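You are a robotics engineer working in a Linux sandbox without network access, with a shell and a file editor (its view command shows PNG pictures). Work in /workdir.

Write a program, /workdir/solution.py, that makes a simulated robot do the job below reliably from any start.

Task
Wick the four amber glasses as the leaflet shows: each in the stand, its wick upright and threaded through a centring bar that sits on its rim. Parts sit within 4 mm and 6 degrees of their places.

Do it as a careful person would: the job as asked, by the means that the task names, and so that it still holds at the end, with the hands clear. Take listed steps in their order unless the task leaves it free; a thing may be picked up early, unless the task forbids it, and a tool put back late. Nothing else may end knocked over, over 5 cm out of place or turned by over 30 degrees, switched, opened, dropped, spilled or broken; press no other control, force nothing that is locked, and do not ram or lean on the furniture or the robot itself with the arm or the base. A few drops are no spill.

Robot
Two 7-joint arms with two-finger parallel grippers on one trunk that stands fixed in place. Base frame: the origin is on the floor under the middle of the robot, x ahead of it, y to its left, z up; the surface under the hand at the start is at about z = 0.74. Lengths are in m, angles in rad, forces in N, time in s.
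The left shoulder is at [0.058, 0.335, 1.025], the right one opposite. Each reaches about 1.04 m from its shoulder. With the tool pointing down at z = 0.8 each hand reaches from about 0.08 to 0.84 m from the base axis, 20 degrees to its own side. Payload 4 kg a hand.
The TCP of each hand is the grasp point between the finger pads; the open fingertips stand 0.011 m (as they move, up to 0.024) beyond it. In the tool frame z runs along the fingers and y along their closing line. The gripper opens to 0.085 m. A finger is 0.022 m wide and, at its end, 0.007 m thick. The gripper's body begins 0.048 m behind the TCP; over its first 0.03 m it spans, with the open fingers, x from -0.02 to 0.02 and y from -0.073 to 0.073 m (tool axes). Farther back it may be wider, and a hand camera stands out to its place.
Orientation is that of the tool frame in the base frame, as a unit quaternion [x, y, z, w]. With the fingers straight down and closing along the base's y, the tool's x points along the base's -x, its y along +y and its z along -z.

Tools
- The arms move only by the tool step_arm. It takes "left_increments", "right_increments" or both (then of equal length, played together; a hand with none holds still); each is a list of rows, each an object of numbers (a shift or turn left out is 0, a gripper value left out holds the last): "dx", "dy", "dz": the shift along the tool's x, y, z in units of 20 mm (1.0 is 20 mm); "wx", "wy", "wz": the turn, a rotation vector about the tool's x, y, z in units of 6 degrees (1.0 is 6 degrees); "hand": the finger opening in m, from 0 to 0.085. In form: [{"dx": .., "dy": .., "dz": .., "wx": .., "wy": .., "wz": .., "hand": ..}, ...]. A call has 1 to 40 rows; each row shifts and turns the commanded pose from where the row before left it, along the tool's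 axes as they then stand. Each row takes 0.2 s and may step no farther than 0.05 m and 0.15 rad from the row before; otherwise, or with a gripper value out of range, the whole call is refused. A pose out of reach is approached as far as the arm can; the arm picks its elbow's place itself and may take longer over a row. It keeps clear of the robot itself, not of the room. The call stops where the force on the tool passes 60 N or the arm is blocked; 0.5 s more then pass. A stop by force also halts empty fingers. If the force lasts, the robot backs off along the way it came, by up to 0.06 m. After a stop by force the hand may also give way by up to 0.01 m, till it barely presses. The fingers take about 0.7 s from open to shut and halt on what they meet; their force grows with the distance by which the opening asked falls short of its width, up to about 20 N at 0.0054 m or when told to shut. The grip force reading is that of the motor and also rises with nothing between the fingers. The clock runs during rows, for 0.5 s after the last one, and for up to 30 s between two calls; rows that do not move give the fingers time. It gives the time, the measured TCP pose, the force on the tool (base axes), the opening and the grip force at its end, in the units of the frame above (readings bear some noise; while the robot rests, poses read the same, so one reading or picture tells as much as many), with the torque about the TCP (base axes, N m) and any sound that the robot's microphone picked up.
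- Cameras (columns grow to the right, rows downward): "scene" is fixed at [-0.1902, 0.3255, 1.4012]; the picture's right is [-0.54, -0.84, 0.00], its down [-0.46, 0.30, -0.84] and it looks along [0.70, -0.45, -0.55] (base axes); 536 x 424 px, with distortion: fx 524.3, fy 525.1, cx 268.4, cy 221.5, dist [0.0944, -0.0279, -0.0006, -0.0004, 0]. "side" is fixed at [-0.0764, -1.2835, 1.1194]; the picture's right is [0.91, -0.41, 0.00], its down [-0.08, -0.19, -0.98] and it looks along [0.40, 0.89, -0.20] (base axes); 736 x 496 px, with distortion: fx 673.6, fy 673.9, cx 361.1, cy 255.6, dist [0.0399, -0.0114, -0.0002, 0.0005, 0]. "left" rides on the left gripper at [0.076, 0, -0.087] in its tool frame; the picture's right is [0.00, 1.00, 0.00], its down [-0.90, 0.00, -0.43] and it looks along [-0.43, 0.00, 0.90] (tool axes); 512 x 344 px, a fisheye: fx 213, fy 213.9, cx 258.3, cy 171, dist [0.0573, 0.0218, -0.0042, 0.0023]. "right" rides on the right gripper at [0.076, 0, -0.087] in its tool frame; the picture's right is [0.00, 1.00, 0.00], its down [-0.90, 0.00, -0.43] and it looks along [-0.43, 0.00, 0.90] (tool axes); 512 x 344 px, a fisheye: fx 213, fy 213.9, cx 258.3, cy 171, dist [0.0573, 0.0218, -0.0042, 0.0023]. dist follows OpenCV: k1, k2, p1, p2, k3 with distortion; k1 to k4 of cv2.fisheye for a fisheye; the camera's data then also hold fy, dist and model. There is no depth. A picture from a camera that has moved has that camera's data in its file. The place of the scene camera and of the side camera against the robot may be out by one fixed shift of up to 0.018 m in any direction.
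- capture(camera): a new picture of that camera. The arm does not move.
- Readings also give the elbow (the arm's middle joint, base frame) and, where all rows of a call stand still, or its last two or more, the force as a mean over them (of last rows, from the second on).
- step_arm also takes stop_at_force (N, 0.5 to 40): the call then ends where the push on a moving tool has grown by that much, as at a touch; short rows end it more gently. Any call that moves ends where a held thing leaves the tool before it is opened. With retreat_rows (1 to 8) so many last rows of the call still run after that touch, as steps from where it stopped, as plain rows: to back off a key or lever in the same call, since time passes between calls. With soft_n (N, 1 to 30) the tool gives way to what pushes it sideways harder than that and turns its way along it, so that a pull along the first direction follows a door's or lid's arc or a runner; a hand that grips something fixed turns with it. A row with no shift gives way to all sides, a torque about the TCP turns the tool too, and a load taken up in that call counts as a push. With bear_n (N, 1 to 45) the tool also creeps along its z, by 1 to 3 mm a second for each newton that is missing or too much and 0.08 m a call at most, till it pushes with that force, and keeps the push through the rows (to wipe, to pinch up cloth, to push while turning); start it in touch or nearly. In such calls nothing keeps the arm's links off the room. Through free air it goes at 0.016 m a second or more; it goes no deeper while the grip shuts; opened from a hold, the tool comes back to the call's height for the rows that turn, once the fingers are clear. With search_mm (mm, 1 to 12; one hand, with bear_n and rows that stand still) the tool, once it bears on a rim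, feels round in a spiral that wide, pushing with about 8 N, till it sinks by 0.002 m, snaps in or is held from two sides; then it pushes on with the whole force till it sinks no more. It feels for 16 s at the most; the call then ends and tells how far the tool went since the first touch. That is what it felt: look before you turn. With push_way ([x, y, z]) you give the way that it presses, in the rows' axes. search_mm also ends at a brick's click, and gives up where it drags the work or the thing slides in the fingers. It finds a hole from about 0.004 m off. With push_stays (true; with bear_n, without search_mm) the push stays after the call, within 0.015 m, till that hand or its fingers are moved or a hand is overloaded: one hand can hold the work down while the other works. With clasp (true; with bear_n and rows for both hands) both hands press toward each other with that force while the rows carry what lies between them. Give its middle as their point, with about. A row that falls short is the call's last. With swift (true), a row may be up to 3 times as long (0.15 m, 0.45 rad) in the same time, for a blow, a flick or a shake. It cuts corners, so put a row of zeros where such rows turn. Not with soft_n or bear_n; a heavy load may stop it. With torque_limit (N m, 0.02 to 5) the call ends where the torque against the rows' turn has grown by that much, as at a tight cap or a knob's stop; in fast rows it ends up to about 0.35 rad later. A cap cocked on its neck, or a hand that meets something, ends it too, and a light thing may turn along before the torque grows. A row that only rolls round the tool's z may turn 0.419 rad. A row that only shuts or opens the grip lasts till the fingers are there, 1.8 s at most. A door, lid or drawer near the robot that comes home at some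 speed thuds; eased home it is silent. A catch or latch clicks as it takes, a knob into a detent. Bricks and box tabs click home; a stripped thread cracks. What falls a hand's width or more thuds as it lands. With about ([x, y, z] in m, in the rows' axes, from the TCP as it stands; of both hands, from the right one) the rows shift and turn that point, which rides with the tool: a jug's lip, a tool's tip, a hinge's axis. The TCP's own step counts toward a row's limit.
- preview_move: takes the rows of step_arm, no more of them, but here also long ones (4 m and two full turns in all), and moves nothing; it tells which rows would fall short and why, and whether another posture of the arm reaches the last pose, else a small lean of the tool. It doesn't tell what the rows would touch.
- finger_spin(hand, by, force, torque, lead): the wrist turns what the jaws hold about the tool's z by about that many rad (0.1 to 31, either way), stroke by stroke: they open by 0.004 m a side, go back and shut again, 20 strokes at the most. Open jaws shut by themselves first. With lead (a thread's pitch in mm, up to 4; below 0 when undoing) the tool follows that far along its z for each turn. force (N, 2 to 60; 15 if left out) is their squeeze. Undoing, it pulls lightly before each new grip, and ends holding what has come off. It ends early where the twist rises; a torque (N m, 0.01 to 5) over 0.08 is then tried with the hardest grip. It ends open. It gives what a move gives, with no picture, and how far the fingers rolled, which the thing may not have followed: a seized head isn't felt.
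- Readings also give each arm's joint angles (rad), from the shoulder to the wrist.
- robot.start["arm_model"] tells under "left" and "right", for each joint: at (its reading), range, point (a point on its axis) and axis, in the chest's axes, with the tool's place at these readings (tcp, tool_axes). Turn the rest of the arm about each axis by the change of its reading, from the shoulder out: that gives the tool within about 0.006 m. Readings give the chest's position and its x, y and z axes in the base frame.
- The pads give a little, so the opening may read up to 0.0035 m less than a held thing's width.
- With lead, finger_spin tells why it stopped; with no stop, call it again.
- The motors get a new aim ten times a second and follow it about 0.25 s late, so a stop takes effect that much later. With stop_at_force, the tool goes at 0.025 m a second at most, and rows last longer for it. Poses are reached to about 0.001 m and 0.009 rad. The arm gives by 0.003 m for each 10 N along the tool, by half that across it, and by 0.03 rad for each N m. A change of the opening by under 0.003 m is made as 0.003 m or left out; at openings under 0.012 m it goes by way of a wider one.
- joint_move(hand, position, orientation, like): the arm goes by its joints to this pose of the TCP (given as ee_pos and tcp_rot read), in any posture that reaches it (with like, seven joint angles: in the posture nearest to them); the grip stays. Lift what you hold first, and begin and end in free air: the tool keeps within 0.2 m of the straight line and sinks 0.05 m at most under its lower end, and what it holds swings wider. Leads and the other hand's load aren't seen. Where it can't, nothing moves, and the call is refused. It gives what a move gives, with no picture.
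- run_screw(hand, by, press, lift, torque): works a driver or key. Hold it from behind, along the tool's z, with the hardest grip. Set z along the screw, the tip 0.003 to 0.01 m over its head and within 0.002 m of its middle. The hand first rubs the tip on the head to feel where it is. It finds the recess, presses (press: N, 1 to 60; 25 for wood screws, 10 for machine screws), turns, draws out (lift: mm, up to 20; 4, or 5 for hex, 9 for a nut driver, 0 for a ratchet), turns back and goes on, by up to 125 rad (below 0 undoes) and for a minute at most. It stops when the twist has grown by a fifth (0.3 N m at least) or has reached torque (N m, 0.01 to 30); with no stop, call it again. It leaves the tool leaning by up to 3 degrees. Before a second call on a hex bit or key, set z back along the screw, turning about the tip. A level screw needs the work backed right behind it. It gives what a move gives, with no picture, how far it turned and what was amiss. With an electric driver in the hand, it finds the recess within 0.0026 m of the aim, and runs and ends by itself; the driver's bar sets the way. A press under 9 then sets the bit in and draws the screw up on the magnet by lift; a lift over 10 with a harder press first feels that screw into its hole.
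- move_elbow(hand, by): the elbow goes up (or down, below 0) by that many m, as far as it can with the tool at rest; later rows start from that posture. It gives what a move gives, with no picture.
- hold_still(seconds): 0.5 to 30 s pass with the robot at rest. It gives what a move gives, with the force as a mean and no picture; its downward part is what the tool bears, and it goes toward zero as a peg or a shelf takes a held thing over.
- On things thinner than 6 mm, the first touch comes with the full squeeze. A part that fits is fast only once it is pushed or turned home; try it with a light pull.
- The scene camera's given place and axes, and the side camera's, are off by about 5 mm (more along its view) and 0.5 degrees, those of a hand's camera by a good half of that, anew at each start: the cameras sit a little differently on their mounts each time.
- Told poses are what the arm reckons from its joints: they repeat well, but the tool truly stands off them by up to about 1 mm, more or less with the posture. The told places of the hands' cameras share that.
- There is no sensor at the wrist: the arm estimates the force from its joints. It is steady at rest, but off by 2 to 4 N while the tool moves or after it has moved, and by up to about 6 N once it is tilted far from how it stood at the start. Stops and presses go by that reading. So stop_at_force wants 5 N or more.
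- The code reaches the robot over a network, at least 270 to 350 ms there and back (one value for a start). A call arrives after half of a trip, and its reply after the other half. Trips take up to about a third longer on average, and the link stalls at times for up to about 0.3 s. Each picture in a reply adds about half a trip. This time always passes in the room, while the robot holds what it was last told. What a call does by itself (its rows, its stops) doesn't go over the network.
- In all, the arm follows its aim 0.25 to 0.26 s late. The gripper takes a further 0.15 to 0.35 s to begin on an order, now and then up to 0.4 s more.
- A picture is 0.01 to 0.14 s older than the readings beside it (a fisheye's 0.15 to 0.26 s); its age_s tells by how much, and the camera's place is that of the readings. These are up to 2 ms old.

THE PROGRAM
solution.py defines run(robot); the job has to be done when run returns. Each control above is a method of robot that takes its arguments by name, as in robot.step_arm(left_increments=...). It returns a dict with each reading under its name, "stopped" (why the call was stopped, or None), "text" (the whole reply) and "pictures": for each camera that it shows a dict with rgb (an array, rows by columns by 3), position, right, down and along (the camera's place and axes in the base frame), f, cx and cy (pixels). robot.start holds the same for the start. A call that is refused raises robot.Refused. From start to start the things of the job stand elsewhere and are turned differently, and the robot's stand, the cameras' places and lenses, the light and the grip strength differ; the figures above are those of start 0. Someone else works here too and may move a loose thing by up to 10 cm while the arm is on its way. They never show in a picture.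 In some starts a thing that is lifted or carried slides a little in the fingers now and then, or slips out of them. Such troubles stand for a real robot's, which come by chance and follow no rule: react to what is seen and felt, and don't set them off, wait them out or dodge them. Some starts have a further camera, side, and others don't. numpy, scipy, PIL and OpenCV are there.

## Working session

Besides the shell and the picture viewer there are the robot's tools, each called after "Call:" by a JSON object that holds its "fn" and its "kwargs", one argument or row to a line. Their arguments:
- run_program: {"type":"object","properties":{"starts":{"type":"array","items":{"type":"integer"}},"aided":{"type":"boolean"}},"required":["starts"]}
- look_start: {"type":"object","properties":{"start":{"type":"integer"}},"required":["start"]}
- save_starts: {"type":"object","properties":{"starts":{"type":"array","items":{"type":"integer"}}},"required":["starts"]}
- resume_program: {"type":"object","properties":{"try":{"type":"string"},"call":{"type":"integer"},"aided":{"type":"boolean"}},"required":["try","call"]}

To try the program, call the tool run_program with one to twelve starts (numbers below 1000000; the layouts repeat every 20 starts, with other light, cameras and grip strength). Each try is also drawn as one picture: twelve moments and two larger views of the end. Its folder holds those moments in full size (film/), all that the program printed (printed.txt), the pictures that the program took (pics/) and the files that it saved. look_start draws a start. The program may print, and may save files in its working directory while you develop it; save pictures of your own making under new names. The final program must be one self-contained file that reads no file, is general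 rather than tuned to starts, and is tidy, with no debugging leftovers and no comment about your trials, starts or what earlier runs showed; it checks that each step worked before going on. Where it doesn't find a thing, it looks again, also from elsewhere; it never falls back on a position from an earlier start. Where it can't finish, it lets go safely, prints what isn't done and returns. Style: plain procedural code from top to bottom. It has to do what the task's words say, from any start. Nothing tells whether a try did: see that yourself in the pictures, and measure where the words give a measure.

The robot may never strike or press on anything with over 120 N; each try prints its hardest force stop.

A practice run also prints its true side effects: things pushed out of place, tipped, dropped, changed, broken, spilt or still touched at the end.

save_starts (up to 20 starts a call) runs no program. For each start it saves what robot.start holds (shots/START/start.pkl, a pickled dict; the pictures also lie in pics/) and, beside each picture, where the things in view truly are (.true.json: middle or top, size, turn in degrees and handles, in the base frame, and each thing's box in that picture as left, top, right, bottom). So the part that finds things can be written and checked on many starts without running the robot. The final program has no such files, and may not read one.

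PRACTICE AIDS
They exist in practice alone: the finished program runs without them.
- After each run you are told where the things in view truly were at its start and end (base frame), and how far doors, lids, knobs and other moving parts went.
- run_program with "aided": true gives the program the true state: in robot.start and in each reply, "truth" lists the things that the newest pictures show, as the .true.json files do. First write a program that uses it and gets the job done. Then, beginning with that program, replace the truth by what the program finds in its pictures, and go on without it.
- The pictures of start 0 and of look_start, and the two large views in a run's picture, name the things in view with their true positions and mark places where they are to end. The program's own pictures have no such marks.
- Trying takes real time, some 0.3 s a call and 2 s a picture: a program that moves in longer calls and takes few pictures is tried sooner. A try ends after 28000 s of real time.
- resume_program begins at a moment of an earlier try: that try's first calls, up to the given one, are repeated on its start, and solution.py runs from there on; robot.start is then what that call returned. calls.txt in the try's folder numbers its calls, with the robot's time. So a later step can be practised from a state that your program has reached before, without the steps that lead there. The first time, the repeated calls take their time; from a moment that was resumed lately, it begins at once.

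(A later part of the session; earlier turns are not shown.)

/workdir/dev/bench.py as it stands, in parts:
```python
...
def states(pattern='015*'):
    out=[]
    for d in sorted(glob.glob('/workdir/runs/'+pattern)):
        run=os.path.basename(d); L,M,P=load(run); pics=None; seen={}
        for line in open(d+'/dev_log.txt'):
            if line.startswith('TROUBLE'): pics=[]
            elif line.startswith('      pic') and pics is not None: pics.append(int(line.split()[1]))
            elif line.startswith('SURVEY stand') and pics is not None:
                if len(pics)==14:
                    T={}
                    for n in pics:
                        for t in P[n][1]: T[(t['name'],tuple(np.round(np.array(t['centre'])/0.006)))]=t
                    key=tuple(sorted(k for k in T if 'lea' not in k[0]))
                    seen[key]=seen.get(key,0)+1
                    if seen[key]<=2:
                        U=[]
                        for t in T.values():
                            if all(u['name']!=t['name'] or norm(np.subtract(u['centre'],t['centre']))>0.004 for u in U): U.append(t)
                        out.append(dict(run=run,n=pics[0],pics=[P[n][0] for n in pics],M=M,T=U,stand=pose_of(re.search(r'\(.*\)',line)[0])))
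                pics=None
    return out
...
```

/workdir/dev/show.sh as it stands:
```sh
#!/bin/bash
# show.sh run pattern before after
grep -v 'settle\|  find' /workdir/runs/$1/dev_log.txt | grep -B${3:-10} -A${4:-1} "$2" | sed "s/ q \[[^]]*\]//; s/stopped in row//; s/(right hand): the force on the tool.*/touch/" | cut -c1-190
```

Call:
{"fn": "run_program", "kwargs": {
  "starts": [164,165,166,167,168,169,170,171,172,173,174,175],
  "aided": true
}}

```text
start 164: the program ran to its end; ended at 1256 s after 544 calls; force stops 0; side effects: none; picture: runs/017_start164/film.png
truly, at the start (base frame, m): amber glass middle [0.46, 0.215, 0.777], turned -177.0 degrees; long wick middle [0.553, -0.335, 0.792], turned -90.0 degrees; centring bar middle [0.409, -0.207, 0.756], turned -144.0 degrees; amber glass middle [0.553, 0.267, 0.777], turned -52.0 degrees; long wick middle [0.553, -0.41, 0.792], turned -90.0 degrees; centring bar middle [0.4, -0.144, 0.756], turned 158.0 degrees; amber glass middle [0.418, 0.124, 0.777], turned 139.0 degrees; long wick middle [0.483, -0.335, 0.792], turned -90.0 degrees; centring bar middle [0.359, -0.083, 0.756], turned 165.0 degrees; amber glass middle [0.537, 0.175, 0.777], turned -18.0 degrees; long wick middle [0.483, -0.41, 0.792], turned -90.0 degrees; centring bar middle [0.418, -0.451, 0.756], turned -68.0 degrees; pouring stand middle [0.518, -0.12, 0.763], turned -90.0 degrees; blue work board middle [0.453, -0.12, 0.744], turned -90.0 degrees; candle batch leaflet middle [0.758, -0.073, 0.873], turned -88.0 degrees
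truly, at the end (base frame, m): amber glass middle [0.518, -0.159, 0.793], turned 138.0 degrees; long wick middle [0.517, -0.158, 0.814], turned -84.0 degrees; centring bar middle [0.517, -0.159, 0.822], turned 0.0 degrees; amber glass middle [0.519, -0.004, 0.793], turned -36.0 degrees; long wick middle [0.518, -0.237, 0.814], turned -75.0 degrees; centring bar middle [0.517, -0.081, 0.822], turned 180.0 degrees; amber glass middle [0.517, -0.08, 0.793], turned -62.0 degrees; long wick middle [0.519, -0.003, 0.814], turned -90.0 degrees; centring bar middle [0.518, -0.002, 0.822], turned -180.0 degrees; amber glass middle [0.518, -0.237, 0.793], turned -18.0 degrees; long wick middle [0.518, -0.08, 0.814], turned -90.0 degrees; centring bar middle [0.518, -0.237, 0.822], turned 0.0 degrees; pouring stand middle [0.518, -0.12, 0.763], turned -90.0 degrees; blue work board middle [0.453, -0.12, 0.744], turned -90.0 degrees; candle batch leaflet middle [0.758, -0.073, 0.873], turned -88.0 degrees
Looking again: injected drop of glass
Looking again: a glass is not where it was seen
Looking again: a glass is not where it was seen
Looking again: a glass is not where it was seen
Looking again: a glass is not where it was seen
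Looking again: injected drop of wick
Looking again: injected drop of bar
Not done: nothing
VERDICT GOOD glass 0.3/0 0.3/0 1.4/0 1.4/0 | wick 0.0/0 1.4/0 1.0/0 1.0/1 | bar 0.2/0 1.0/0 1.0/0 1.0/0

start 165: the program ran to its end; ended at 993 s after 431 calls; force stops 0; side effects: none; picture: runs/017_start165/film.png
truly, at the start (base frame, m): amber glass middle [0.542, 0.106, 0.777], turned 125.0 degrees; long wick middle [0.503, -0.385, 0.792], turned -90.0 degrees; centring bar middle [0.51, -0.546, 0.756], turned -29.0 degrees; amber glass middle [0.463, 0.199, 0.777], turned -117.0 degrees; long wick middle [0.503, -0.46, 0.792], turned -90.0 degrees; centring bar middle [0.468, -0.425, 0.756], turned 89.0 degrees; amber glass middle [0.277, -0.114, 0.777], turned 162.0 degrees; long wick middle [0.433, -0.385, 0.792], turned -90.0 degrees; centring bar middle [0.287, -0.363, 0.756], turned -149.0 degrees; amber glass middle [0.335, 0.07, 0.777], turned 45.0 degrees; long wick middle [0.433, -0.46, 0.792], turned -90.0 degrees; centring bar middle [0.363, -0.507, 0.756], turned -42.0 degrees; pouring stand middle [0.468, -0.17, 0.763], turned -90.0 degrees; blue work board middle [0.403, -0.17, 0.744], turned -90.0 degrees; candle batch leaflet middle [0.726, -0.14, 0.873], turned -92.0 degrees
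truly, at the end (base frame, m): amber glass middle [0.469, -0.209, 0.793], turned 125.0 degrees; long wick middle [0.468, -0.132, 0.814], turned -104.0 degrees; centring bar middle [0.469, -0.286, 0.822], turned 0.0 degrees; amber glass middle [0.467, -0.13, 0.793], turned -162.0 degrees; long wick middle [0.469, -0.21, 0.814], turned -63.0 degrees; centring bar middle [0.467, -0.052, 0.822], turned 0.0 degrees; amber glass middle [0.468, -0.052, 0.793], turned -32.0 degrees; long wick middle [0.467, -0.052, 0.814], turned -60.0 degrees; centring bar middle [0.467, -0.131, 0.822], turned 0.0 degrees; amber glass middle [0.467, -0.286, 0.793], turned 15.0 degrees; long wick middle [0.468, -0.286, 0.814], turned -105.0 degrees; centring bar middle [0.469, -0.209, 0.822], turned 0.0 degrees; pouring stand middle [0.468, -0.17, 0.763], turned -90.0 degrees; blue work board middle [0.403, -0.17, 0.744], turned -90.0 degrees; candle batch leaflet middle [0.726, -0.14, 0.873], turned -92.0 degrees
Looking again: injected drop of glass
Looking again: injected drop of wick
Looking again: the fingers did not close on the bar
Looking again: injected drop of bar
Not done: nothing
VERDICT GOOD glass 1.4/0 1.0/0 1.4/0 1.0/0 | wick 1.0/1 1.4/0 1.0/2 1.4/1 | bar 1.4/0 1.0/0 1.0/0 1.4/0

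start 166: the program ran to its end; ended at 1049 s after 428 calls; force stops 0; side effects: none; picture: runs/017_start166/film.png
truly, at the start (base frame, m): amber glass middle [0.314, -0.169, 0.777], turned -108.0 degrees; long wick middle [0.503, -0.385, 0.792], turned -90.0 degrees; centring bar middle [0.366, -0.401, 0.756], turned -99.0 degrees; amber glass middle [0.418, 0.215, 0.777], turned 18.0 degrees; long wick middle [0.503, -0.46, 0.792], turned -90.0 degrees; centring bar middle [0.272, -0.366, 0.756], turned 19.0 degrees; amber glass middle [0.47, 0.054, 0.777], turned 71.0 degrees; long wick middle [0.433, -0.385, 0.792], turned -90.0 degrees; centring bar middle [0.561, -0.535, 0.756], turned 95.0 degrees; amber glass middle [0.337, 0.084, 0.777], turned 18.0 degrees; long wick middle [0.433, -0.46, 0.792], turned -90.0 degrees; centring bar middle [0.311, -0.466, 0.756], turned -128.0 degrees; pouring stand middle [0.468, -0.17, 0.763], turned -90.0 degrees; blue work board middle [0.403, -0.17, 0.744], turned -90.0 degrees; candle batch leaflet middle [0.711, -0.221, 0.873], turned -81.0 degrees
truly, at the end (base frame, m): amber glass middle [0.469, -0.287, 0.793], turned -107.0 degrees; long wick middle [0.468, -0.053, 0.814], turned -90.0 degrees; centring bar middle [0.47, -0.288, 0.822], turned 180.0 degrees; amber glass middle [0.469, -0.054, 0.793], turned -27.0 degrees; long wick middle [0.468, -0.131, 0.814], turned -90.0 degrees; centring bar middle [0.468, -0.053, 0.822], turned 0.0 degrees; amber glass middle [0.468, -0.131, 0.793], turned 75.0 degrees; long wick middle [0.47, -0.287, 0.814], turned -172.0 degrees; centring bar middle [0.469, -0.209, 0.822], turned -180.0 degrees; amber glass middle [0.468, -0.209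, 0.793], turned 18.0 degrees; long wick middle [0.468, -0.209, 0.814], turned -90.0 degrees; centring bar middle [0.468, -0.132, 0.822], turned 0.0 degrees; pouring stand middle [0.468, -0.17, 0.763], turned -90.0 degrees; blue work board middle [0.403, -0.17, 0.744], turned -90.0 degrees; candle batch leaflet middle [0.711, -0.221, 0.873], turned -81.0 degrees
Looking again: injected drop of glass
Looking again: injected drop of wick
Looking again: injected drop of bar
Not done: nothing
VERDICT GOOD glass 1.0/0 0.3/0 0.3/0 1.4/0 | wick 2.0/1 0.0/0 0.0/0 0.0/0 | bar 2.2/0 1.0/0 1.0/0 0.2/0

start 167: the program ran to its end; ended at 1764 s after 771 calls; force stops 0; side effects: none; picture: runs/017_start167/film.png
truly, at the start (base frame, m): amber glass middle [0.374, 0.109, 0.777], turned -110.0 degrees; long wick middle [0.503, -0.385, 0.792], turned -90.0 degrees; centring bar middle [0.262, -0.347, 0.756], turned -39.0 degrees; amber glass middle [0.575, 0.142, 0.774], turned 81.0 degrees; long wick middle [0.503, -0.46, 0.792], turned -90.0 degrees; centring bar middle [0.246, -0.165, 0.756], turned -72.0 degrees; amber glass middle [0.487, 0.177, 0.777], turned 15.0 degrees; long wick middle [0.433, -0.385, 0.792], turned -90.0 degrees; centring bar middle [0.367, -0.451, 0.756], turned -145.0 degrees; amber glass middle [0.343, -0.087, 0.777], turned -15.0 degrees; long wick middle [0.433, -0.46, 0.792], turned -90.0 degrees; centring bar middle [0.367, -0.538, 0.756], turned 37.0 degrees; pouring stand middle [0.468, -0.17, 0.763], turned -90.0 degrees; blue work board middle [0.403, -0.17, 0.744], turned -90.0 degrees; candle batch leaflet middle [0.699, -0.235, 0.873], turned -91.0 degrees
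truly, at the end (base frame, m): amber glass middle [0.469, -0.209, 0.793], turned -110.0 degrees; long wick middle [0.468, -0.131, 0.814], turned -90.0 degrees; centring bar middle [0.469, -0.287, 0.822], turned 0.0 degrees; amber glass middle [0.467, -0.052, 0.793], turned 20.0 degrees; long wick middle [0.469, -0.288, 0.814], turned -80.0 degrees; centring bar middle [0.397, -0.099, 0.757], turned -63.0 degrees; amber glass middle [0.469, -0.131, 0.793], turned -5.0 degrees; long wick middle [0.468, -0.052, 0.814], turned -90.0 degrees; centring bar middle [0.467, -0.053, 0.822], turned 0.0 degrees; amber glass middle [0.468, -0.287, 0.793], turned -21.0 degrees; long wick middle [0.467, -0.209, 0.814], turned -90.0 degrees; centring bar middle [0.468, -0.131, 0.822], turned 0.0 degrees; pouring stand middle [0.468, -0.17, 0.763], turned -90.0 degrees; blue work board middle [0.403, -0.17, 0.744], turned -90.0 degrees; candle batch leaflet middle [0.699, -0.235, 0.873], turned -91.0 degrees
Looking again: a glass is not where it was seen
Looking again: injected drop of glass
Looking again: injected drop of wick
Looking again: injected drop of bar
Looking again: a bar lies where it cannot be gripped
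Looking again: a bar lies where it cannot be gripped
Looking again: a bar lies where it cannot be gripped
Looking again: a bar lies where it cannot be gripped
Looking again: a bar lies where it cannot be gripped
Looking again: a bar lies where it cannot be gripped
Looking again: a bar lies where it cannot be gripped
Looking again: a bar lies where it cannot be gripped
Looking again: a bar lies where it cannot be gripped
Looking again: a bar lies where it cannot be gripped
Looking again: a bar lies where it cannot be gripped
Looking again: a bar lies where it cannot be gripped
Not done: bar in pocket 2
VERDICT BAD glass 0.3/0 1.0/0 1.0/0 1.4/0 | wick 1.4/0 1.0/0 0.0/0 1.0/1 | bar 1.0/0 78.0/0 0.2/0 1.0/0

start 168: the program ran to its end; ended at 1722 s after 804 calls; force stops 0; side effects: none; picture: runs/017_start168/film.png
truly, at the start (base frame, m): amber glass middle [0.299, 0.137, 0.777], turned -29.0 degrees; long wick middle [0.503, -0.385, 0.792], turned -90.0 degrees; centring bar middle [0.276, -0.27, 0.756], turned -168.0 degrees; amber glass middle [0.431, 0.193, 0.777], turned -152.0 degrees; long wick middle [0.503, -0.46, 0.792], turned -90.0 degrees; centring bar middle [0.266, -0.07, 0.756], turned 157.0 degrees; amber glass middle [0.299, -0.003, 0.777], turned 170.0 degrees; long wick middle [0.433, -0.385, 0.792], turned -90.0 degrees; centring bar middle [0.297, -0.406, 0.756], turned 24.0 degrees; amber glass middle [0.347, -0.113, 0.777], turned -54.0 degrees; long wick middle [0.433, -0.46, 0.792], turned -90.0 degrees; centring bar middle [0.322, -0.554, 0.756], turned -113.0 degrees; pouring stand middle [0.468, -0.17, 0.763], turned -90.0 degrees; candle batch leaflet middle [0.688, -0.13, 0.873], turned -90.0 degrees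; blue work board middle [0.403, -0.17, 0.744], turned -90.0 degrees
truly, at the end (base frame, m): amber glass middle [0.468, -0.131, 0.793], turned -74.0 degrees; long wick middle [0.468, -0.053, 0.814], turned -90.0 degrees; centring bar middle [0.468, -0.131, 0.822], turned 0.0 degrees; amber glass middle [0.468, -0.054, 0.793], turned -152.0 degrees; long wick middle [0.468, -0.287, 0.814], turned -87.0 degrees; centring bar middle [0.468, -0.053, 0.822], turned 180.0 degrees; amber glass middle [0.467, -0.209, 0.793], turned 125.0 degrees; long wick middle [0.468, -0.131, 0.814], turned -75.0 degrees; centring bar middle [0.407, -0.27, 0.756], turned 80.0 degrees; amber glass middle [0.468, -0.286, 0.793], turned -48.0 degrees; long wick middle [0.467, -0.209, 0.814], turned -90.0 degrees; centring bar middle [0.468, -0.209, 0.822], turned 0.0 degrees; pouring stand middle [0.468, -0.17, 0.763], turned -90.0 degrees; blue work board middle [0.403, -0.17, 0.744], turned -90.0 degrees; candle batch leaflet middle [0.688, -0.13, 0.873], turned -90.0 degrees
Looking again: injected drop of glass
Looking again: injected drop of wick
Looking again: injected drop of bar
Looking again: a bar lies where it cannot be gripped
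Looking again: a bar lies where it cannot be gripped
Looking again: a bar lies where it cannot be gripped
Looking again: a bar lies where it cannot be gripped
Looking again: a bar lies where it cannot be gripped
Looking again: a bar lies where it cannot be gripped
Looking again: a bar lies where it cannot be gripped
Looking again: a bar lies where it cannot be gripped
Looking again: a bar lies where it cannot be gripped
Looking again: a bar lies where it cannot be gripped
Looking again: a bar lies where it cannot be gripped
Looking again: a bar lies where it cannot be gripped
Looking again: a bar lies where it cannot be gripped
Not done: bar in pocket 1
VERDICT BAD glass 1.0/0 1.0/0 0.3/0 1.0/0 | wick 0.0/0 1.0/0 0.0/0 0.0/0 | bar 78.0/0 0.2/0 0.2/0 0.2/0

start 169: the program ran to its end; ended at 1106 s after 470 calls; force stops 0; side effects: none; picture: runs/017_start169/film.png
truly, at the start (base frame, m): amber glass middle [0.285, 0.009, 0.777], turned 44.0 degrees; long wick middle [0.503, -0.385, 0.792], turned -90.0 degrees; centring bar middle [0.322, -0.217, 0.756], turned -100.0 degrees; amber glass middle [0.527, 0.188, 0.777], turned 135.0 degrees; long wick middle [0.503, -0.46, 0.792], turned -90.0 degrees; centring bar middle [0.555, -0.525, 0.756], turned -78.0 degrees; amber glass middle [0.509, 0.049, 0.777], turned -92.0 degrees; long wick middle [0.433, -0.385, 0.792], turned -90.0 degrees; centring bar middle [0.249, -0.404, 0.756], turned -113.0 degrees; amber glass middle [0.317, 0.185, 0.777], turned -151.0 degrees; long wick middle [0.433, -0.46, 0.792], turned -90.0 degrees; centring bar middle [0.45, -0.544, 0.756], turned 105.0 degrees; pouring stand middle [0.468, -0.17, 0.763], turned -90.0 degrees; candle batch leaflet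 middle [0.71, -0.14, 0.873], turned -86.0 degrees; blue work board middle [0.403, -0.17, 0.744], turned -90.0 degrees
truly, at the end (base frame, m): amber glass middle [0.469, -0.209, 0.793], turned 45.0 degrees; long wick middle [0.467, -0.052, 0.814], turned -67.0 degrees; centring bar middle [0.467, -0.052, 0.822], turned -180.0 degrees; amber glass middle [0.468, -0.052, 0.793], turned 90.0 degrees; long wick middle [0.468, -0.131, 0.814], turned -60.0 degrees; centring bar middle [0.467, -0.208, 0.822], turned 0.0 degrees; amber glass middle [0.468, -0.286, 0.793], turned -93.0 degrees; long wick middle [0.468, -0.208, 0.814], turned -79.0 degrees; centring bar middle [0.467, -0.286, 0.822], turned 0.0 degrees; amber glass middle [0.467, -0.132, 0.793], turned 164.0 degrees; long wick middle [0.467, -0.287, 0.814], turned -90.0 degrees; centring bar middle [0.468, -0.131, 0.822], turned -179.0 degrees; pouring stand middle [0.468, -0.17, 0.763], turned -90.0 degrees; blue work board middle [0.403, -0.17, 0.744], turned -90.0 degrees; candle batch leaflet middle [0.71, -0.14, 0.873], turned -86.0 degrees
Looking again: injected drop of glass
Looking again: a glass is not where it was seen
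Looking again: a glass is not where it was seen
Looking again: injected drop of wick
Looking again: injected drop of bar
Not done: nothing
VERDICT GOOD glass 1.0/0 1.0/0 1.4/0 1.0/0 | wick 1.0/1 1.0/0 0.0/1 1.4/0 | bar 1.4/0 1.4/0 0.2/1 1.4/0

start 170: the program ran to its end; ended at 1174 s after 497 calls; force stops 0; side effects: none; picture: runs/017_start170/film.png
truly, at the start (base frame, m): amber glass middle [0.358, -0.141, 0.777], turned 94.0 degrees; long wick middle [0.503, -0.385, 0.792], turned -90.0 degrees; centring bar middle [0.319, -0.282, 0.756], turned 137.0 degrees; amber glass middle [0.512, 0.073, 0.777], turned -168.0 degrees; long wick middle [0.503, -0.46, 0.792], turned -90.0 degrees; centring bar middle [0.568, -0.459, 0.752], turned 46.0 degrees; amber glass middle [0.322, -0.03, 0.777], turned -121.0 degrees; long wick middle [0.433, -0.385, 0.792], turned -90.0 degrees; centring bar middle [0.262, -0.301, 0.756], turned -104.0 degrees; amber glass middle [0.444, 0.194, 0.777], turned 76.0 degrees; long wick middle [0.433, -0.46, 0.792], turned -90.0 degrees; centring bar middle [0.283, -0.175, 0.756], turned -67.0 degrees; pouring stand middle [0.468, -0.17, 0.763], turned -90.0 degrees; blue work board middle [0.403, -0.17, 0.744], turned -90.0 degrees; candle batch leaflet middle [0.705, -0.195, 0.873], turned -85.0 degrees
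truly, at the end (base frame, m): amber glass middle [0.468, -0.287, 0.793], turned 98.0 degrees; long wick middle [0.467, -0.053, 0.814], turned -90.0 degrees; centring bar middle [0.469, -0.131, 0.822], turned 0.0 degrees; amber glass middle [0.468, -0.13, 0.793], turned -123.0 degrees; long wick middle [0.468, -0.209, 0.814], turned -90.0 degrees; centring bar middle [0.468, -0.208, 0.822], turned -1.0 degrees; amber glass middle [0.467, -0.208, 0.793], turned -120.0 degrees; long wick middle [0.468, -0.288, 0.814], turned 96.0 degrees; centring bar middle [0.467, -0.288, 0.822], turned -180.0 degrees; amber glass middle [0.467, -0.053, 0.793], turned -30.0 degrees; long wick middle [0.468, -0.131, 0.814], turned -90.0 degrees; centring bar middle [0.466, -0.053, 0.822], turned 180.0 degrees; pouring stand middle [0.468, -0.17, 0.763], turned -90.0 degrees; blue work board middle [0.403, -0.17, 0.744], turned -90.0 degrees; candle batch leaflet middle [0.705, -0.195, 0.873], turned -85.0 degrees
Looking again: injected drop of glass
Looking again: stopped in row 5 (right hand): the held thing left the tool; the commanded pose is now the measured one
Looking again: injected drop of wick
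Looking again: the fingers did not close on the wick
Looking again: injected drop of bar
Not done: nothing
VERDICT GOOD glass 0.3/0 1.4/0 1.0/0 1.0/0 | wick 1.0/0 0.0/1 0.0/1 1.0/0 | bar 1.4/0 1.0/0 1.0/0 2.0/0

start 171: the program ran to its end; ended at 1081 s after 439 calls; force stops 0; side effects: none; picture: runs/017_start171/film.png
truly, at the start (base frame, m): amber glass middle [0.612, 0.108, 0.777], turned -77.0 degrees; long wick middle [0.603, -0.335, 0.792], turned -90.0 degrees; centring bar middle [0.442, 0.005, 0.756], turned -91.0 degrees; amber glass middle [0.349, -0.015, 0.777], turned -129.0 degrees; long wick middle [0.603, -0.41, 0.792], turned -90.0 degrees; centring bar middle [0.376, -0.472, 0.756], turned 0.0 degrees; amber glass middle [0.482, 0.268, 0.777], turned 133.0 degrees; long wick middle [0.533, -0.335, 0.792], turned -90.0 degrees; centring bar middle [0.395, -0.165, 0.756], turned -16.0 degrees; amber glass middle [0.449, 0.176, 0.777], turned -17.0 degrees; long wick middle [0.533, -0.41, 0.792], turned -90.0 degrees; centring bar middle [0.608, -0.508, 0.756], turned 121.0 degrees; blue work board middle [0.503, -0.12, 0.744], turned -90.0 degrees; pouring stand middle [0.568, -0.12, 0.763], turned -90.0 degrees; candle batch leaflet middle [0.805, -0.149, 0.873], turned -82.0 degrees
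truly, at the end (base frame, m): amber glass middle [0.567, -0.081, 0.793], turned -36.0 degrees; long wick middle [0.567, -0.002, 0.814], turned -90.0 degrees; centring bar middle [0.568, -0.003, 0.822], turned 180.0 degrees; amber glass middle [0.569, -0.237, 0.793], turned -129.0 degrees; long wick middle [0.568, -0.237, 0.814], turned -90.0 degrees; centring bar middle [0.569, -0.16, 0.822], turned 0.0 degrees; amber glass middle [0.568, -0.004, 0.793], turned 164.0 degrees; long wick middle [0.569, -0.082, 0.814], turned -90.0 degrees; centring bar middle [0.569, -0.237, 0.822], turned -180.0 degrees; amber glass middle [0.568, -0.16, 0.793], turned -16.0 degrees; long wick middle [0.569, -0.159, 0.814], turned -89.0 degrees; centring bar middle [0.568, -0.081, 0.822], turned -179.0 degrees; pouring stand middle [0.568, -0.12, 0.763], turned -90.0 degrees; blue work board middle [0.503, -0.12, 0.744], turned -90.0 degrees; candle batch leaflet middle [0.805, -0.149, 0.873], turned -82.0 degrees
Looking again: injected drop of glass
Looking again: injected drop of wick
Looking again: injected drop of bar
Looking again: the stand is not where it was seen
Not done: nothing
VERDICT GOOD glass 1.0/0 1.0/0 1.0/0 1.0/0 | wick 0.0/0 1.0/0 1.4/0 1.4/1 | bar 1.0/0 1.4/0 0.2/1 0.2/0

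start 172: the program ran to its end; ended at 1565 s after 642 calls; force stops 0; side effects: none; picture: runs/017_start172/film.png
truly, at the start (base frame, m): amber glass middle [0.328, 0.127, 0.777], turned -71.0 degrees; long wick middle [0.553, -0.335, 0.792], turned -90.0 degrees; centring bar middle [0.396, -0.023, 0.756], turned -52.0 degrees; amber glass middle [0.302, -0.03, 0.777], turned -171.0 degrees; long wick middle [0.553, -0.41, 0.792], turned -90.0 degrees; centring bar middle [0.389, -0.409, 0.756], turned -24.0 degrees; amber glass middle [0.498, 0.277, 0.777], turned -80.0 degrees; long wick middle [0.483, -0.335, 0.792], turned -90.0 degrees; centring bar middle [0.606, -0.348, 0.756], turned 97.0 degrees; amber glass middle [0.529, 0.11, 0.777], turned -90.0 degrees; long wick middle [0.483, -0.41, 0.792], turned -90.0 degrees; centring bar middle [0.313, -0.472, 0.756], turned -58.0 degrees; pouring stand middle [0.518, -0.12, 0.763], turned -90.0 degrees; blue work board middle [0.453, -0.12, 0.744], turned -90.0 degrees; candle batch leaflet middle [0.768, -0.139, 0.873], turned -78.0 degrees
truly, at the end (base frame, m): amber glass middle [0.518, -0.081, 0.793], turned -26.0 degrees; long wick middle [0.518, -0.001, 0.814], turned -90.0 degrees; centring bar middle [0.518, -0.002, 0.822], turned 0.0 degrees; amber glass middle [0.518, -0.236, 0.793], turned -170.0 degrees; long wick middle [0.519, -0.236, 0.814], turned -75.0 degrees; centring bar middle [0.519, -0.081, 0.822], turned -180.0 degrees; amber glass middle [0.518, -0.002, 0.793], turned -14.0 degrees; long wick middle [0.519, -0.081, 0.814], turned -89.0 degrees; centring bar middle [0.519, -0.159, 0.822], turned -180.0 degrees; amber glass middle [0.519,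 -0.158, 0.793], turned -90.0 degrees; long wick middle [0.519, -0.159, 0.814], turned -60.0 degrees; centring bar middle [0.519, -0.237, 0.822], turned 0.0 degrees; pouring stand middle [0.518, -0.12, 0.763], turned -90.0 degrees; blue work board middle [0.453, -0.12, 0.744], turned -90.0 degrees; candle batch leaflet middle [0.768, -0.139, 0.873], turned -78.0 degrees
Looking again: injected drop of glass
Looking again: injected drop of wick
Looking again: a wick is not where it was seen
Looking again: a wick is not where it was seen
Looking again: a wick is not where it was seen
Looking again: a wick is not where it was seen
Looking again: a wick is not in sight
Looking again: the stand is not where it was seen
Looking again: injected drop of bar
Looking again: the fingers did not close on the bar
Not done: nothing
VERDICT GOOD glass 1.0/0 1.4/0 0.3/0 1.0/0 | wick 1.4/1 1.0/0 1.0/0 2.0/1 | bar 1.0/0 1.0/0 1.0/0 1.0/0

start 173: the program ran to its end; ended at 1154 s after 494 calls; force stops 0; side effects: none; picture: runs/017_start173/film.png
truly, at the start (base frame, m): amber glass middle [0.492, 0.242, 0.774], turned -158.0 degrees; long wick middle [0.603, -0.385, 0.792], turned -90.0 degrees; centring bar middle [0.446, -0.511, 0.756], turned -167.0 degrees; amber glass middle [0.396, 0.041, 0.777], turned -4.0 degrees; long wick middle [0.603, -0.46, 0.792], turned -90.0 degrees; centring bar middle [0.353, -0.097, 0.753], turned 154.0 degrees; amber glass middle [0.558, 0.139, 0.777], turned 75.0 degrees; long wick middle [0.533, -0.385, 0.792], turned -90.0 degrees; centring bar middle [0.447, -0.455, 0.756], turned -44.0 degrees; amber glass middle [0.443, -0.042, 0.777], turned -33.0 degrees; long wick middle [0.533, -0.46, 0.792], turned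 -90.0 degrees; centring bar middle [0.653, -0.474, 0.756], turned -47.0 degrees; blue work board middle [0.503, -0.17, 0.744], turned -90.0 degrees; pouring stand middle [0.568, -0.17, 0.763], turned -90.0 degrees
truly, at the end (base frame, m): amber glass middle [0.568, -0.054, 0.793], turned -93.0 degrees; long wick middle [0.568, -0.053, 0.814], turned -90.0 degrees; centring bar middle [0.568, -0.287, 0.822], turned 0.0 degrees; amber glass middle [0.569, -0.209, 0.793], turned -4.0 degrees; long wick middle [0.568, -0.287, 0.814], turned -122.0 degrees; centring bar middle [0.568, -0.052, 0.822], turned -180.0 degrees; amber glass middle [0.569, -0.133, 0.793], turned 25.0 degrees; long wick middle [0.569, -0.209, 0.814], turned -52.0 degrees; centring bar middle [0.569, -0.132, 0.822], turned 0.0 degrees; amber glass middle [0.568, -0.288, 0.793], turned -69.0 degrees; long wick middle [0.57, -0.132, 0.814], turned -90.0 degrees; centring bar middle [0.568, -0.208, 0.822], turned -180.0 degrees; pouring stand middle [0.568, -0.17, 0.763], turned -90.0 degrees; blue work board middle [0.503, -0.17, 0.744], turned -90.0 degrees; candle batch leaflet middle [0.802, -0.204, 0.873], turned -92.0 degrees
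Looking again: a glass is not where it was seen
Looking again: injected drop of glass
Looking again: the glass did not go down to its place
Looking again: injected drop of wick
Looking again: injected drop of bar
Not done: nothing
VERDICT GOOD glass 1.0/0 1.0/0 2.3/0 1.0/0 | wick 0.0/0 1.0/0 2.2/0 0.0/1 | bar 0.2/0 1.0/0 1.4/0 1.0/0

start 174: the program ran to its end; ended at 979 s after 387 calls; force stops 0; side effects: none; picture: runs/017_start174/film.png
truly, at the start (base frame, m): amber glass middle [0.382, -0.221, 0.777], turned -11.0 degrees; long wick middle [0.553, -0.385, 0.792], turned -90.0 degrees; centring bar middle [0.597, -0.339, 0.756], turned 88.0 degrees; amber glass middle [0.595, 0.144, 0.777], turned 130.0 degrees; long wick middle [0.553, -0.46, 0.792], turned -90.0 degrees; centring bar middle [0.334, -0.099, 0.756], turned 10.0 degrees; amber glass middle [0.42, 0.202, 0.777], turned 165.0 degrees; long wick middle [0.483, -0.385, 0.792], turned -90.0 degrees; centring bar middle [0.615, -0.509, 0.752], turned -41.0 degrees; amber glass middle [0.379, -0.035, 0.777], turned 46.0 degrees; long wick middle [0.483, -0.46, 0.792], turned -90.0 degrees; centring bar middle [0.531, -0.535, 0.756], turned -66.0 degrees; pouring stand middle [0.518, -0.17, 0.763], turned -90.0 degrees; blue work board middle [0.453, -0.17, 0.744], turned -90.0 degrees; candle batch leaflet middle [0.764, -0.154, 0.873], turned -97.0 degrees
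truly, at the end (base frame, m): amber glass middle [0.519, -0.287, 0.793], turned -11.0 degrees; long wick middle [0.517, -0.052, 0.814], turned 120.0 degrees; centring bar middle [0.518, -0.053, 0.822], turned -179.0 degrees; amber glass middle [0.519, -0.131, 0.793], turned 146.0 degrees; long wick middle [0.519, -0.21, 0.814], turned -74.0 degrees; centring bar middle [0.519, -0.286, 0.822], turned -180.0 degrees; amber glass middle [0.518, -0.052, 0.793], turned 120.0 degrees; long wick middle [0.518, -0.131, 0.814], turned -90.0 degrees; centring bar middle [0.518, -0.209, 0.822], turned -179.0 degrees; amber glass middle [0.519, -0.21, 0.793], turned 91.0 degrees; long wick middle [0.519, -0.286, 0.814], turned -89.0 degrees; centring bar middle [0.518, -0.131, 0.822], turned 0.0 degrees; pouring stand middle [0.518, -0.17, 0.763], turned -90.0 degrees; blue work board middle [0.453, -0.17, 0.744], turned -90.0 degrees; candle batch leaflet middle [0.764, -0.154, 0.873], turned -97.0 degrees
Looking again: injected drop of glass
Looking again: injected drop of wick
Looking again: injected drop of bar
Not done: nothing
VERDICT GOOD glass 1.0/0 1.4/0 1.0/0 1.0/0 | wick 1.4/0 1.4/1 0.0/0 1.4/1 | bar 1.4/0 0.2/1 0.2/0 0.2/1

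start 175: the program ran to its end; ended at 909 s after 387 calls; force stops 0; side effects: none; picture: runs/017_start175/film.png
truly, at the start (base frame, m): amber glass middle [0.556, 0.189, 0.777], turned 73.0 degrees; long wick middle [0.503, -0.385, 0.792], turned -90.0 degrees; centring bar middle [0.314, -0.033, 0.756], turned -65.0 degrees; amber glass middle [0.504, 0.105, 0.777], turned 127.0 degrees; long wick middle [0.503, -0.46, 0.792], turned -90.0 degrees; centring bar middle [0.332, -0.537, 0.756], turned 155.0 degrees; amber glass middle [0.384, -0.011, 0.777], turned 97.0 degrees; long wick middle [0.433, -0.385, 0.792], turned -90.0 degrees; centring bar middle [0.56, -0.527, 0.756], turned -75.0 degrees; amber glass middle [0.309, 0.1, 0.777], turned -102.0 degrees; long wick middle [0.433, -0.46, 0.792], turned -90.0 degrees; centring bar middle [0.248, -0.408, 0.756], turned 87.0 degrees; pouring stand middle [0.468, -0.17, 0.763], turned -90.0 degrees; blue work board middle [0.403, -0.17, 0.744], turned -90.0 degrees; candle batch leaflet middle [0.709, -0.088, 0.873], turned -97.0 degrees
truly, at the end (base frame, m): amber glass middle [0.467, -0.131, 0.793], turned 89.0 degrees; long wick middle [0.47, -0.052, 0.814], turned -90.0 degrees; centring bar middle [0.468, -0.286, 0.822], turned 179.0 degrees; amber glass middle [0.469, -0.053, 0.793], turned 151.0 degrees; long wick middle [0.468, -0.286, 0.814], turned -90.0 degrees; centring bar middle [0.47, -0.053, 0.822], turned 0.0 degrees; amber glass middle [0.468, -0.286, 0.793], turned 97.0 degrees; long wick middle [0.468, -0.209, 0.814], turned 24.0 degrees; centring bar middle [0.469, -0.208, 0.822], turned 0.0 degrees; amber glass middle [0.468, -0.209, 0.793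], turned -103.0 degrees; long wick middle [0.467, -0.131, 0.814], turned -90.0 degrees; centring bar middle [0.466, -0.131, 0.822], turned 0.0 degrees; pouring stand middle [0.468, -0.17, 0.763], turned -90.0 degrees; blue work board middle [0.403, -0.17, 0.744], turned -90.0 degrees; candle batch leaflet middle [0.709, -0.088, 0.873], turned -97.0 degrees
Looking again: injected drop of glass
Looking again: injected drop of wick
Looking again: injected drop of bar
Not done: nothing
VERDICT GOOD glass 1.0/0 0.3/0 1.0/0 1.0/0 | wick 1.0/0 0.0/2 1.0/1 2.2/0 | bar 1.0/0 1.4/0 2.0/0 2.0/0
```

```bash
cd /workdir/dev; for s in 167 173; do grep -m1 -B12 "TROUBLE" ../runs/017_start$s/dev_log.txt | grep "FILL\|CLOSE\|settle" | cut -c1-120; grep "SURVEY glass" ../runs/017_start$s/dev_log.txt | head -8; grep "find glass" ../runs/017_start$s/dev_log.txt | head -6; done; for s in 164 169; do echo $s; grep "TROUBLE\|FILL\|CLOSE\|INJECT" ../runs/017_start$s/dev_log.txt | grep -A14 -m1 INJECT | cut -c1-90; done
```

```text
FILL glass 0 glass (0.3428 -0.0873 0.7766 t1 h-0) cpu 51
      settle glass 0.49/0.39/t1 0.49/0.39/t0 0.49/0.39/t1
  CLOSE glass 0.39 0.00 (0.3429 -0.0871 0.7762 t1 h180)
SURVEY glass (0.5753 0.1416 0.7735 t24 h113) None False
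SURVEY glass (0.4870 0.1772 0.7761 t1 h-0) None False
SURVEY glass (0.3428 -0.0873 0.7766 t1 h-0) None False
SURVEY glass (0.3736 0.1087 0.7761 t1 h-0) None False
SURVEY glass (0.3736 0.1092 0.7759 t1 h0) None False
SURVEY glass (0.4864 0.1776 0.7760 t1 h0) None False
SURVEY glass (0.5751 0.1418 0.7735 t25 h0) None False
SURVEY glass (0.3249 -0.1738 0.7772 t0 h0) None False
      find glass 0.90 0.60 (0.5753 0.1416 0.7735 t24 h113)
      find glass 0.89 0.58 (0.4870 0.1772 0.7761 t1 h-0)
      find glass 0.89 0.52 (0.3736 0.1087 0.7761 t1 h-0)
      find glass 0.88 0.57 (0.3428 -0.0873 0.7766 t1 h-0)
      find glass 0.91 0.57 (0.4864 0.1776 0.7760 t1 h0)
      find glass 0.88 0.60 (0.3736 0.1092 0.7759 t1 h0)
FILL glass 0 glass (0.4421 -0.0425 0.7765 t2 h0) cpu 9
      settle glass 0.13/0.07/t54 0.12/0.02/t23 0.11/0.01/t1
  CLOSE glass 0.07 0.01 (0.4232 -0.0474 0.7986 t54 h-149)
SURVEY glass (0.4915 0.2420 0.7739 t25 h0) None False
SURVEY glass (0.5581 0.1394 0.7765 t2 h-0) None False
SURVEY glass (0.4421 -0.0425 0.7765 t2 h0) None False
SURVEY glass (0.3954 0.0407 0.7762 t0 h-0) None False
SURVEY glass (0.4915 0.2426 0.7729 t24 h120) None False
SURVEY glass (0.3955 0.0406 0.7763 t1 h0) None False
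SURVEY glass (0.4230 -0.1244 0.7771 t1 h-0) None False
SURVEY glass (0.5577 0.1383 0.7773 t1 h-0) None False
      find glass 0.92 0.57 (0.5581 0.1394 0.7765 t2 h-0)
      find glass 0.89 0.61 (0.4915 0.2420 0.7739 t25 h0)
      find glass 0.86 0.54 (0.3954 0.0407 0.7762 t0 h-0)
      find glass 0.86 0.56 (0.4421 -0.0425 0.7765 t2 h0)
      find glass 0.90 0.52 (0.5577 0.1383 0.7773 t1 h-0)
      find glass 0.89 0.63 (0.4915 0.2426 0.7729 t24 h120)
164
INJECT glass (0.4970 -0.1589 0.8468 yaw-186 lean0)
TROUBLE injected drop of glass
FILL glass 0 glass (0.5210 -0.2344 0.7935 t168 h179) cpu 32
  CLOSE glass 0.21 0.19 (0.5253 -0.2326 0.7994 t61 h150)
TROUBLE a glass is not where it was seen
FILL glass 0 glass (0.5217 -0.2351 0.7942 t169 h179) cpu 152
  CLOSE glass 0.20 0.20 (0.5253 -0.2319 0.8007 t60 h149)
TROUBLE a glass is not where it was seen
FILL glass 0 glass (0.5213 -0.2347 0.7941 t168 h179) cpu 183
  CLOSE glass 0.24 0.24 (0.5252 -0.2358 0.7980 t61 h150)
TROUBLE a glass is not where it was seen
FILL glass 0 glass (0.5213 -0.2351 0.7928 t169 h179) cpu 199
  CLOSE glass 0.25 0.24 (0.5252 -0.2359 0.7977 t62 h150)
TROUBLE a glass is not where it was seen
FILL glass 0 glass (0.5378 0.1758 0.7755 t1 h-0) cpu 214
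169
INJECT glass (0.4664 -0.2871 0.8471 yaw-30 lean0)
TROUBLE injected drop of glass
FILL glass 0 glass (0.4718 -0.2984 0.7982 t60 h-91) cpu 40
  CLOSE glass 0.51 0.57 (0.4717 -0.2989 0.7974 t61 h-91)
FILL glass 2 glass (0.4698 -0.1314 0.7983 t176 h180) cpu 49
  CLOSE glass 0.15 0.11 (0.4678 -0.1227 0.7952 t22 h120)
TROUBLE a glass is not where it was seen
FILL glass 2 glass (0.4714 -0.1332 0.7970 t171 h-180) cpu 85
  CLOSE glass 0.19 0.17 (0.4717 -0.1328 0.8148 t64 h-179)
TROUBLE a glass is not where it was seen
FILL glass 1 glass (0.2843 0.0091 0.7771 t1 h-0) cpu 112
  CLOSE glass 0.78 0.83 (0.2852 0.0095 0.7767 t1 h-0)
FILL glass 2 glass (0.3167 0.1845 0.7777 t1 h-0) cpu 117
  CLOSE glass 0.75 0.71 (0.3170 0.1853 0.7764 t1 h0)
FILL glass 3 glass (0.5262 0.1887 0.7771 t1 h0) cpu 121
```

```bash
cd /workdir/dev; export OMP_NUM_THREADS=1 OPENBLAS_NUM_THREADS=1; sed -i "s/if len(pics)==14:/if len(pics)>=14:/" bench.py; grep "TROUBLE\|FILL\|CLOSE\|INJECT\|DOWN" ../runs/017_start172/dev_log.txt | grep -A32 -m1 "INJECT wick" | cut -c1-90; ./show.sh 017_start171 "TROUBLE the stand" 7 0 | cut -c1-150;  ./show.sh 017_start172 "TROUBLE the stand" 7 0 | cut -c1-150; cat t_drops.py
```

```text
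INJECT wick (0.5193 -0.1586 0.9275 yaw-90 lean0)
TROUBLE injected drop of wick
FILL wick 1 wick (0.4833 -0.4100 0.7917 t1 h0) cpu 129
  CLOSE wick 0.89 0.88 (0.4827 -0.4098 0.7920 t0 h0)
  DOWN [ 0.8 -0.8 -0.1] (0.5193 -0.1598 0.8135 t0 h120)
FILL wick 0 wick (0.5749 -0.2206 0.7696 t115 h131) cpu 131
  CLOSE wick 0.31 0.81 (0.5760 -0.2219 0.7692 t115 h131)
TROUBLE a wick is not where it was seen
FILL wick 0 wick (0.4928 -0.2457 0.7866 t103 h81) cpu 178
  CLOSE wick 0.18 0.24 (0.4927 -0.2371 0.7814 t97 h-101)
TROUBLE a wick is not where it was seen
FILL wick 0 wick (0.5161 -0.2649 0.7778 t99 h3) cpu 224
  CLOSE wick 0.19 0.20 (0.5082 -0.2634 0.7793 t103 h3)
TROUBLE a wick is not where it was seen
FILL wick 0 wick (0.6871 0.0597 0.7457 t91 h178) cpu 268
  CLOSE wick 0.16 0.31 (0.7096 0.0679 0.7452 t95 h7)
TROUBLE a wick is not where it was seen
TROUBLE a wick is not in sight
FILL wick 0 wick (0.5750 -0.2206 0.7695 t115 h131) cpu 335
  CLOSE wick 0.63 0.68 (0.5762 -0.2220 0.7689 t115 h131)
TROUBLE the stand is not where it was seen
  DOWN [0.5 0.3 0.6] (0.4940 -0.4200 0.7924 t0 h-60)
FILL wick 0 wick (0.4954 -0.4200 0.7921 t1 h-0) cpu 348
  CLOSE wick 0.78 0.90 (0.4945 -0.4211 0.7924 t0 h-0)
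  DOWN [-0.2  0.4  1.7] (0.5187 -0.2365 0.8154 t0 h-180)
FILL bar 3 bar (0.3961 -0.0238 0.7561 t1 h129) cpu 353
  CLOSE bar 0.78 0.84 (0.3964 -0.0230 0.7573 t2 h128)
  DOWN [0.1 0.1 1.6] (0.5181 -0.0029 0.8236 t0 h0)
FILL bar 2 bar (0.3896 -0.4094 0.7566 t0 h156) cpu 355
  CLOSE bar 0.77 0.81 (0.3890 -0.4094 0.7560 t0 h156)
  DOWN [0.5 0.9 0.5] (0.5186 -0.0807 0.8225 t0 h1)
FILL bar 1 bar (0.6065 -0.3465 0.7573 t6 h99) cpu 358
  CLOSE bar 0.85 0.81 (0.6059 -0.3480 0.7552 t1 h97)
   m348 11 (0.4940 -0.0952 0.8006 yaw-167 lean55) err [ 0.1 -0.1 -0.2] w 0.0784 F [0.3, 0.9, -0.9] t889 
   m349 8 (0.4936 -0.0945 0.7679 yaw-167 lean55) err [-0.3  0.6 -0.9] w 0.0784 F [-0.5, 1.6, -2.0] t892 
   m350 3 (0.4938 -0.0950 0.7682 yaw-166 lean55) err  w 0.064 F [-0.5, 1.5, -2.1] t894 
   m351 7 (0.4938 -0.0950 0.9044 yaw-167 lean55) err [0.  0.  0.2] w 0.064 F [0.2, 1.2, -1.7] t897 
   m352 21 (0.5699 -0.2264 0.9041 yaw-89 lean35) err [ 0.6  0.  -0.1] w 0.064 F [-2.0, 0.9, 2.1] t902 
      pic 353
      stand 0.23 (0.5677 -0.1195 0.7626 t0 h90)
TROUBLE the stand is not where it was seen
   m405 10 (0.5962 -0.2461 0.8613 yaw-49 lean50) err [-0.7 -0.3 -0.7] w 0.0168 F [2.0, 2.1, -2.5] t1063 
   m406 23 (0.5975 -0.2458 0.7748 yaw-49 lean50) err [ 0.6 -0.   0.8] w 0.0168 F [3.2, -0.1, -1.3] t1068 
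   m407 3 (0.5975 -0.2458 0.7748 yaw-48 lean50) err  w 0.0029 F [3.8, -0.1, -1.7] t1070 
   m408 8 (0.5976 -0.2458 0.9187 yaw-49 lean50) err [ 0.1  0.  -0.1] w 0.0029 F [3.2, -0.4, -2.2] t1073 
   m409 20 (0.5056 -0.2234 0.9188 yaw-44 lean65) err [ 0.5 -0.  -0. ] w 0.0029 F [4.6, 1.6, 2.5] t1078 
      pic 410
      stand 0.10 (0.5174 -0.1199 0.7627 t0 h90)
TROUBLE the stand is not where it was seen
from live import *
from PIL import Image
import os
ims=[]
for run in sys.argv[2:]:
    L,M,P=load(run); n=0; prev=None
    lines=open('/workdir/runs/%s/dev_log.txt'%run).read().split('\n')
    for i,line in enumerate(lines):
        if line.startswith('      pic'): n=int(line.split()[1])
        if line.startswith('INJECT'):
            kind=line.split()[1]
            before={tuple(t['centre']) for k in P if k<=n for t in P[k][1] if t['name']==NAME[kind]}
            after=[k for k in sorted(P) if k>n][:14]
            new={}
            for k in after:
                for t in P[k][1]:
                    if t['name']==NAME[kind] and min(norm(np.subtract(t['centre'],b)) for b in before)>0.0035: new.setdefault(tuple(np.round(t['centre'],2)),t)
            S=[t for k in after for t in P[k][1] if 'stand' in t['name']][0]['centre']
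            nt=[l[8:40] for l in lines[i:] if l.startswith('TROUBLE')][1:3]
            for t in list(new.values())[:2]:
                c=np.array(t['centre'])
                k=min(after,key=lambda k:norm(project(make_view(P[k][0],M),c)-(256,130))*.0004+norm(P[k][0]['position']-c))
                v=make_view(P[k][0],M); d=norm(v['pose'][:3,3]-c); size=int(213*0.15/d)
                im=cv2.resize(crop(v,c,size,3),(200,200),interpolation=cv2.INTER_AREA)
                cv2.putText(im,run[-3:]+' '+kind+' %d'%k,(2,12),0,0.45,(255,255,0),1); ims.append(im)
                print(run[-3:],kind,'rel',np.round((c-S)*[1e3,1e3,0]+[0,0,c[2]*1e3]).astype(int),'t',t['tilt'],'pic',k,nt)
while len(ims)%8: ims.append(ims[0]*0)
Image.fromarray(np.vstack([np.hstack(ims[i:i+8]) for i in range(0,len(ims),8)])).save(sys.argv[1])
```

```bash
cd /workdir/dev; export OMP_NUM_THREADS=1 OPENBLAS_NUM_THREADS=1; python t_drops.py /workdir/v/a.png $(cd ../runs; ls -d 017*) | cut -c1-60 | paste - - 
```

```text
164 glass rel [-91  31 774] t 88 pic 62 ['a glass is not whe	164 wick rel [  3 -35 814] t 0 pic 343 ['injected drop of ba
164 bar rel [ -24 -209  756] t 0 pic 492 []	165 glass rel [-102  -69  774] t 88 pic 51 ['injected drop o
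165 wick rel [  0  37 814] t 0 pic 215 ['the fingers did not	165 bar rel [  21 -247  756] t 0 pic 375 []
166 glass rel [  1  79 805] t 0 pic 77 ['injected drop of wi	166 wick rel [-71  -4 755] t 96 pic 166 ['injected drop of b
166 bar rel [-74 -75 756] t 180 pic 297 []	167 glass rel [ 10  32 797] t 59 pic 129 ['injected drop of 
167 wick rel [  12 -172  792] t 0 pic 255 ['injected drop of	167 bar rel [-71  71 757] t 90 pic 322 ['a bar lies where it
168 glass rel [-19 -93 805] t 0 pic 51 ['injected drop of wi	168 wick rel [  -9 -160  779] t 61 pic 220 ['injected drop o
168 bar rel [ -61 -100  756] t 0 pic 357 ['a bar lies where 	169 glass rel [   3 -128  797] t 61 pic 49 ['a glass is not 
169 wick rel [ -4 -39 814] t 0 pic 250 ['injected drop of ba	169 bar rel [ -82 -190  756] t 0 pic 418 []
170 glass rel [ -4 206 774] t 88 pic 115 ['stopped in row 5 	170 wick rel [-88 -38 755] t 96 pic 200 ['the fingers did no
170 bar rel [-108  -76  757] t 90 pic 412 []	171 glass rel [ 15  15 805] t 0 pic 71 ['injected drop of wi
171 wick rel [ -4 -75 820] t 0 pic 199 ['injected drop of ba	171 bar rel [-61  27 757] t 90 pic 296 ['the stand is not wh
172 glass rel [ -2 107 796] t 63 pic 114 ['injected drop of 	172 wick rel [  58 -101  768] t 115 pic 203 ['a wick is not 
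172 bar rel [ -64 -242  756] t 0 pic 543 ['the fingers did n	173 glass rel [  0  26 797] t 59 pic 133 ['the glass did not
173 wick rel [ -4 -41 814] t 0 pic 278 ['injected drop of ba	173 bar rel [-85 -97 756] t 180 pic 411 []
174 glass rel [  6 -50 797] t 60 pic 69 ['injected drop of w	174 wick rel [  5  78 820] t 0 pic 174 ['injected drop of ba
174 bar rel [-62 103 767] t 31 pic 290 []	175 glass rel [  1 117 799] t 24 pic 81 ['injected drop of w
175 wick rel [ -9 -34 814] t 0 pic 172 ['injected drop of ba	175 bar rel [-107   98  757] t 90 pic 290 []
```

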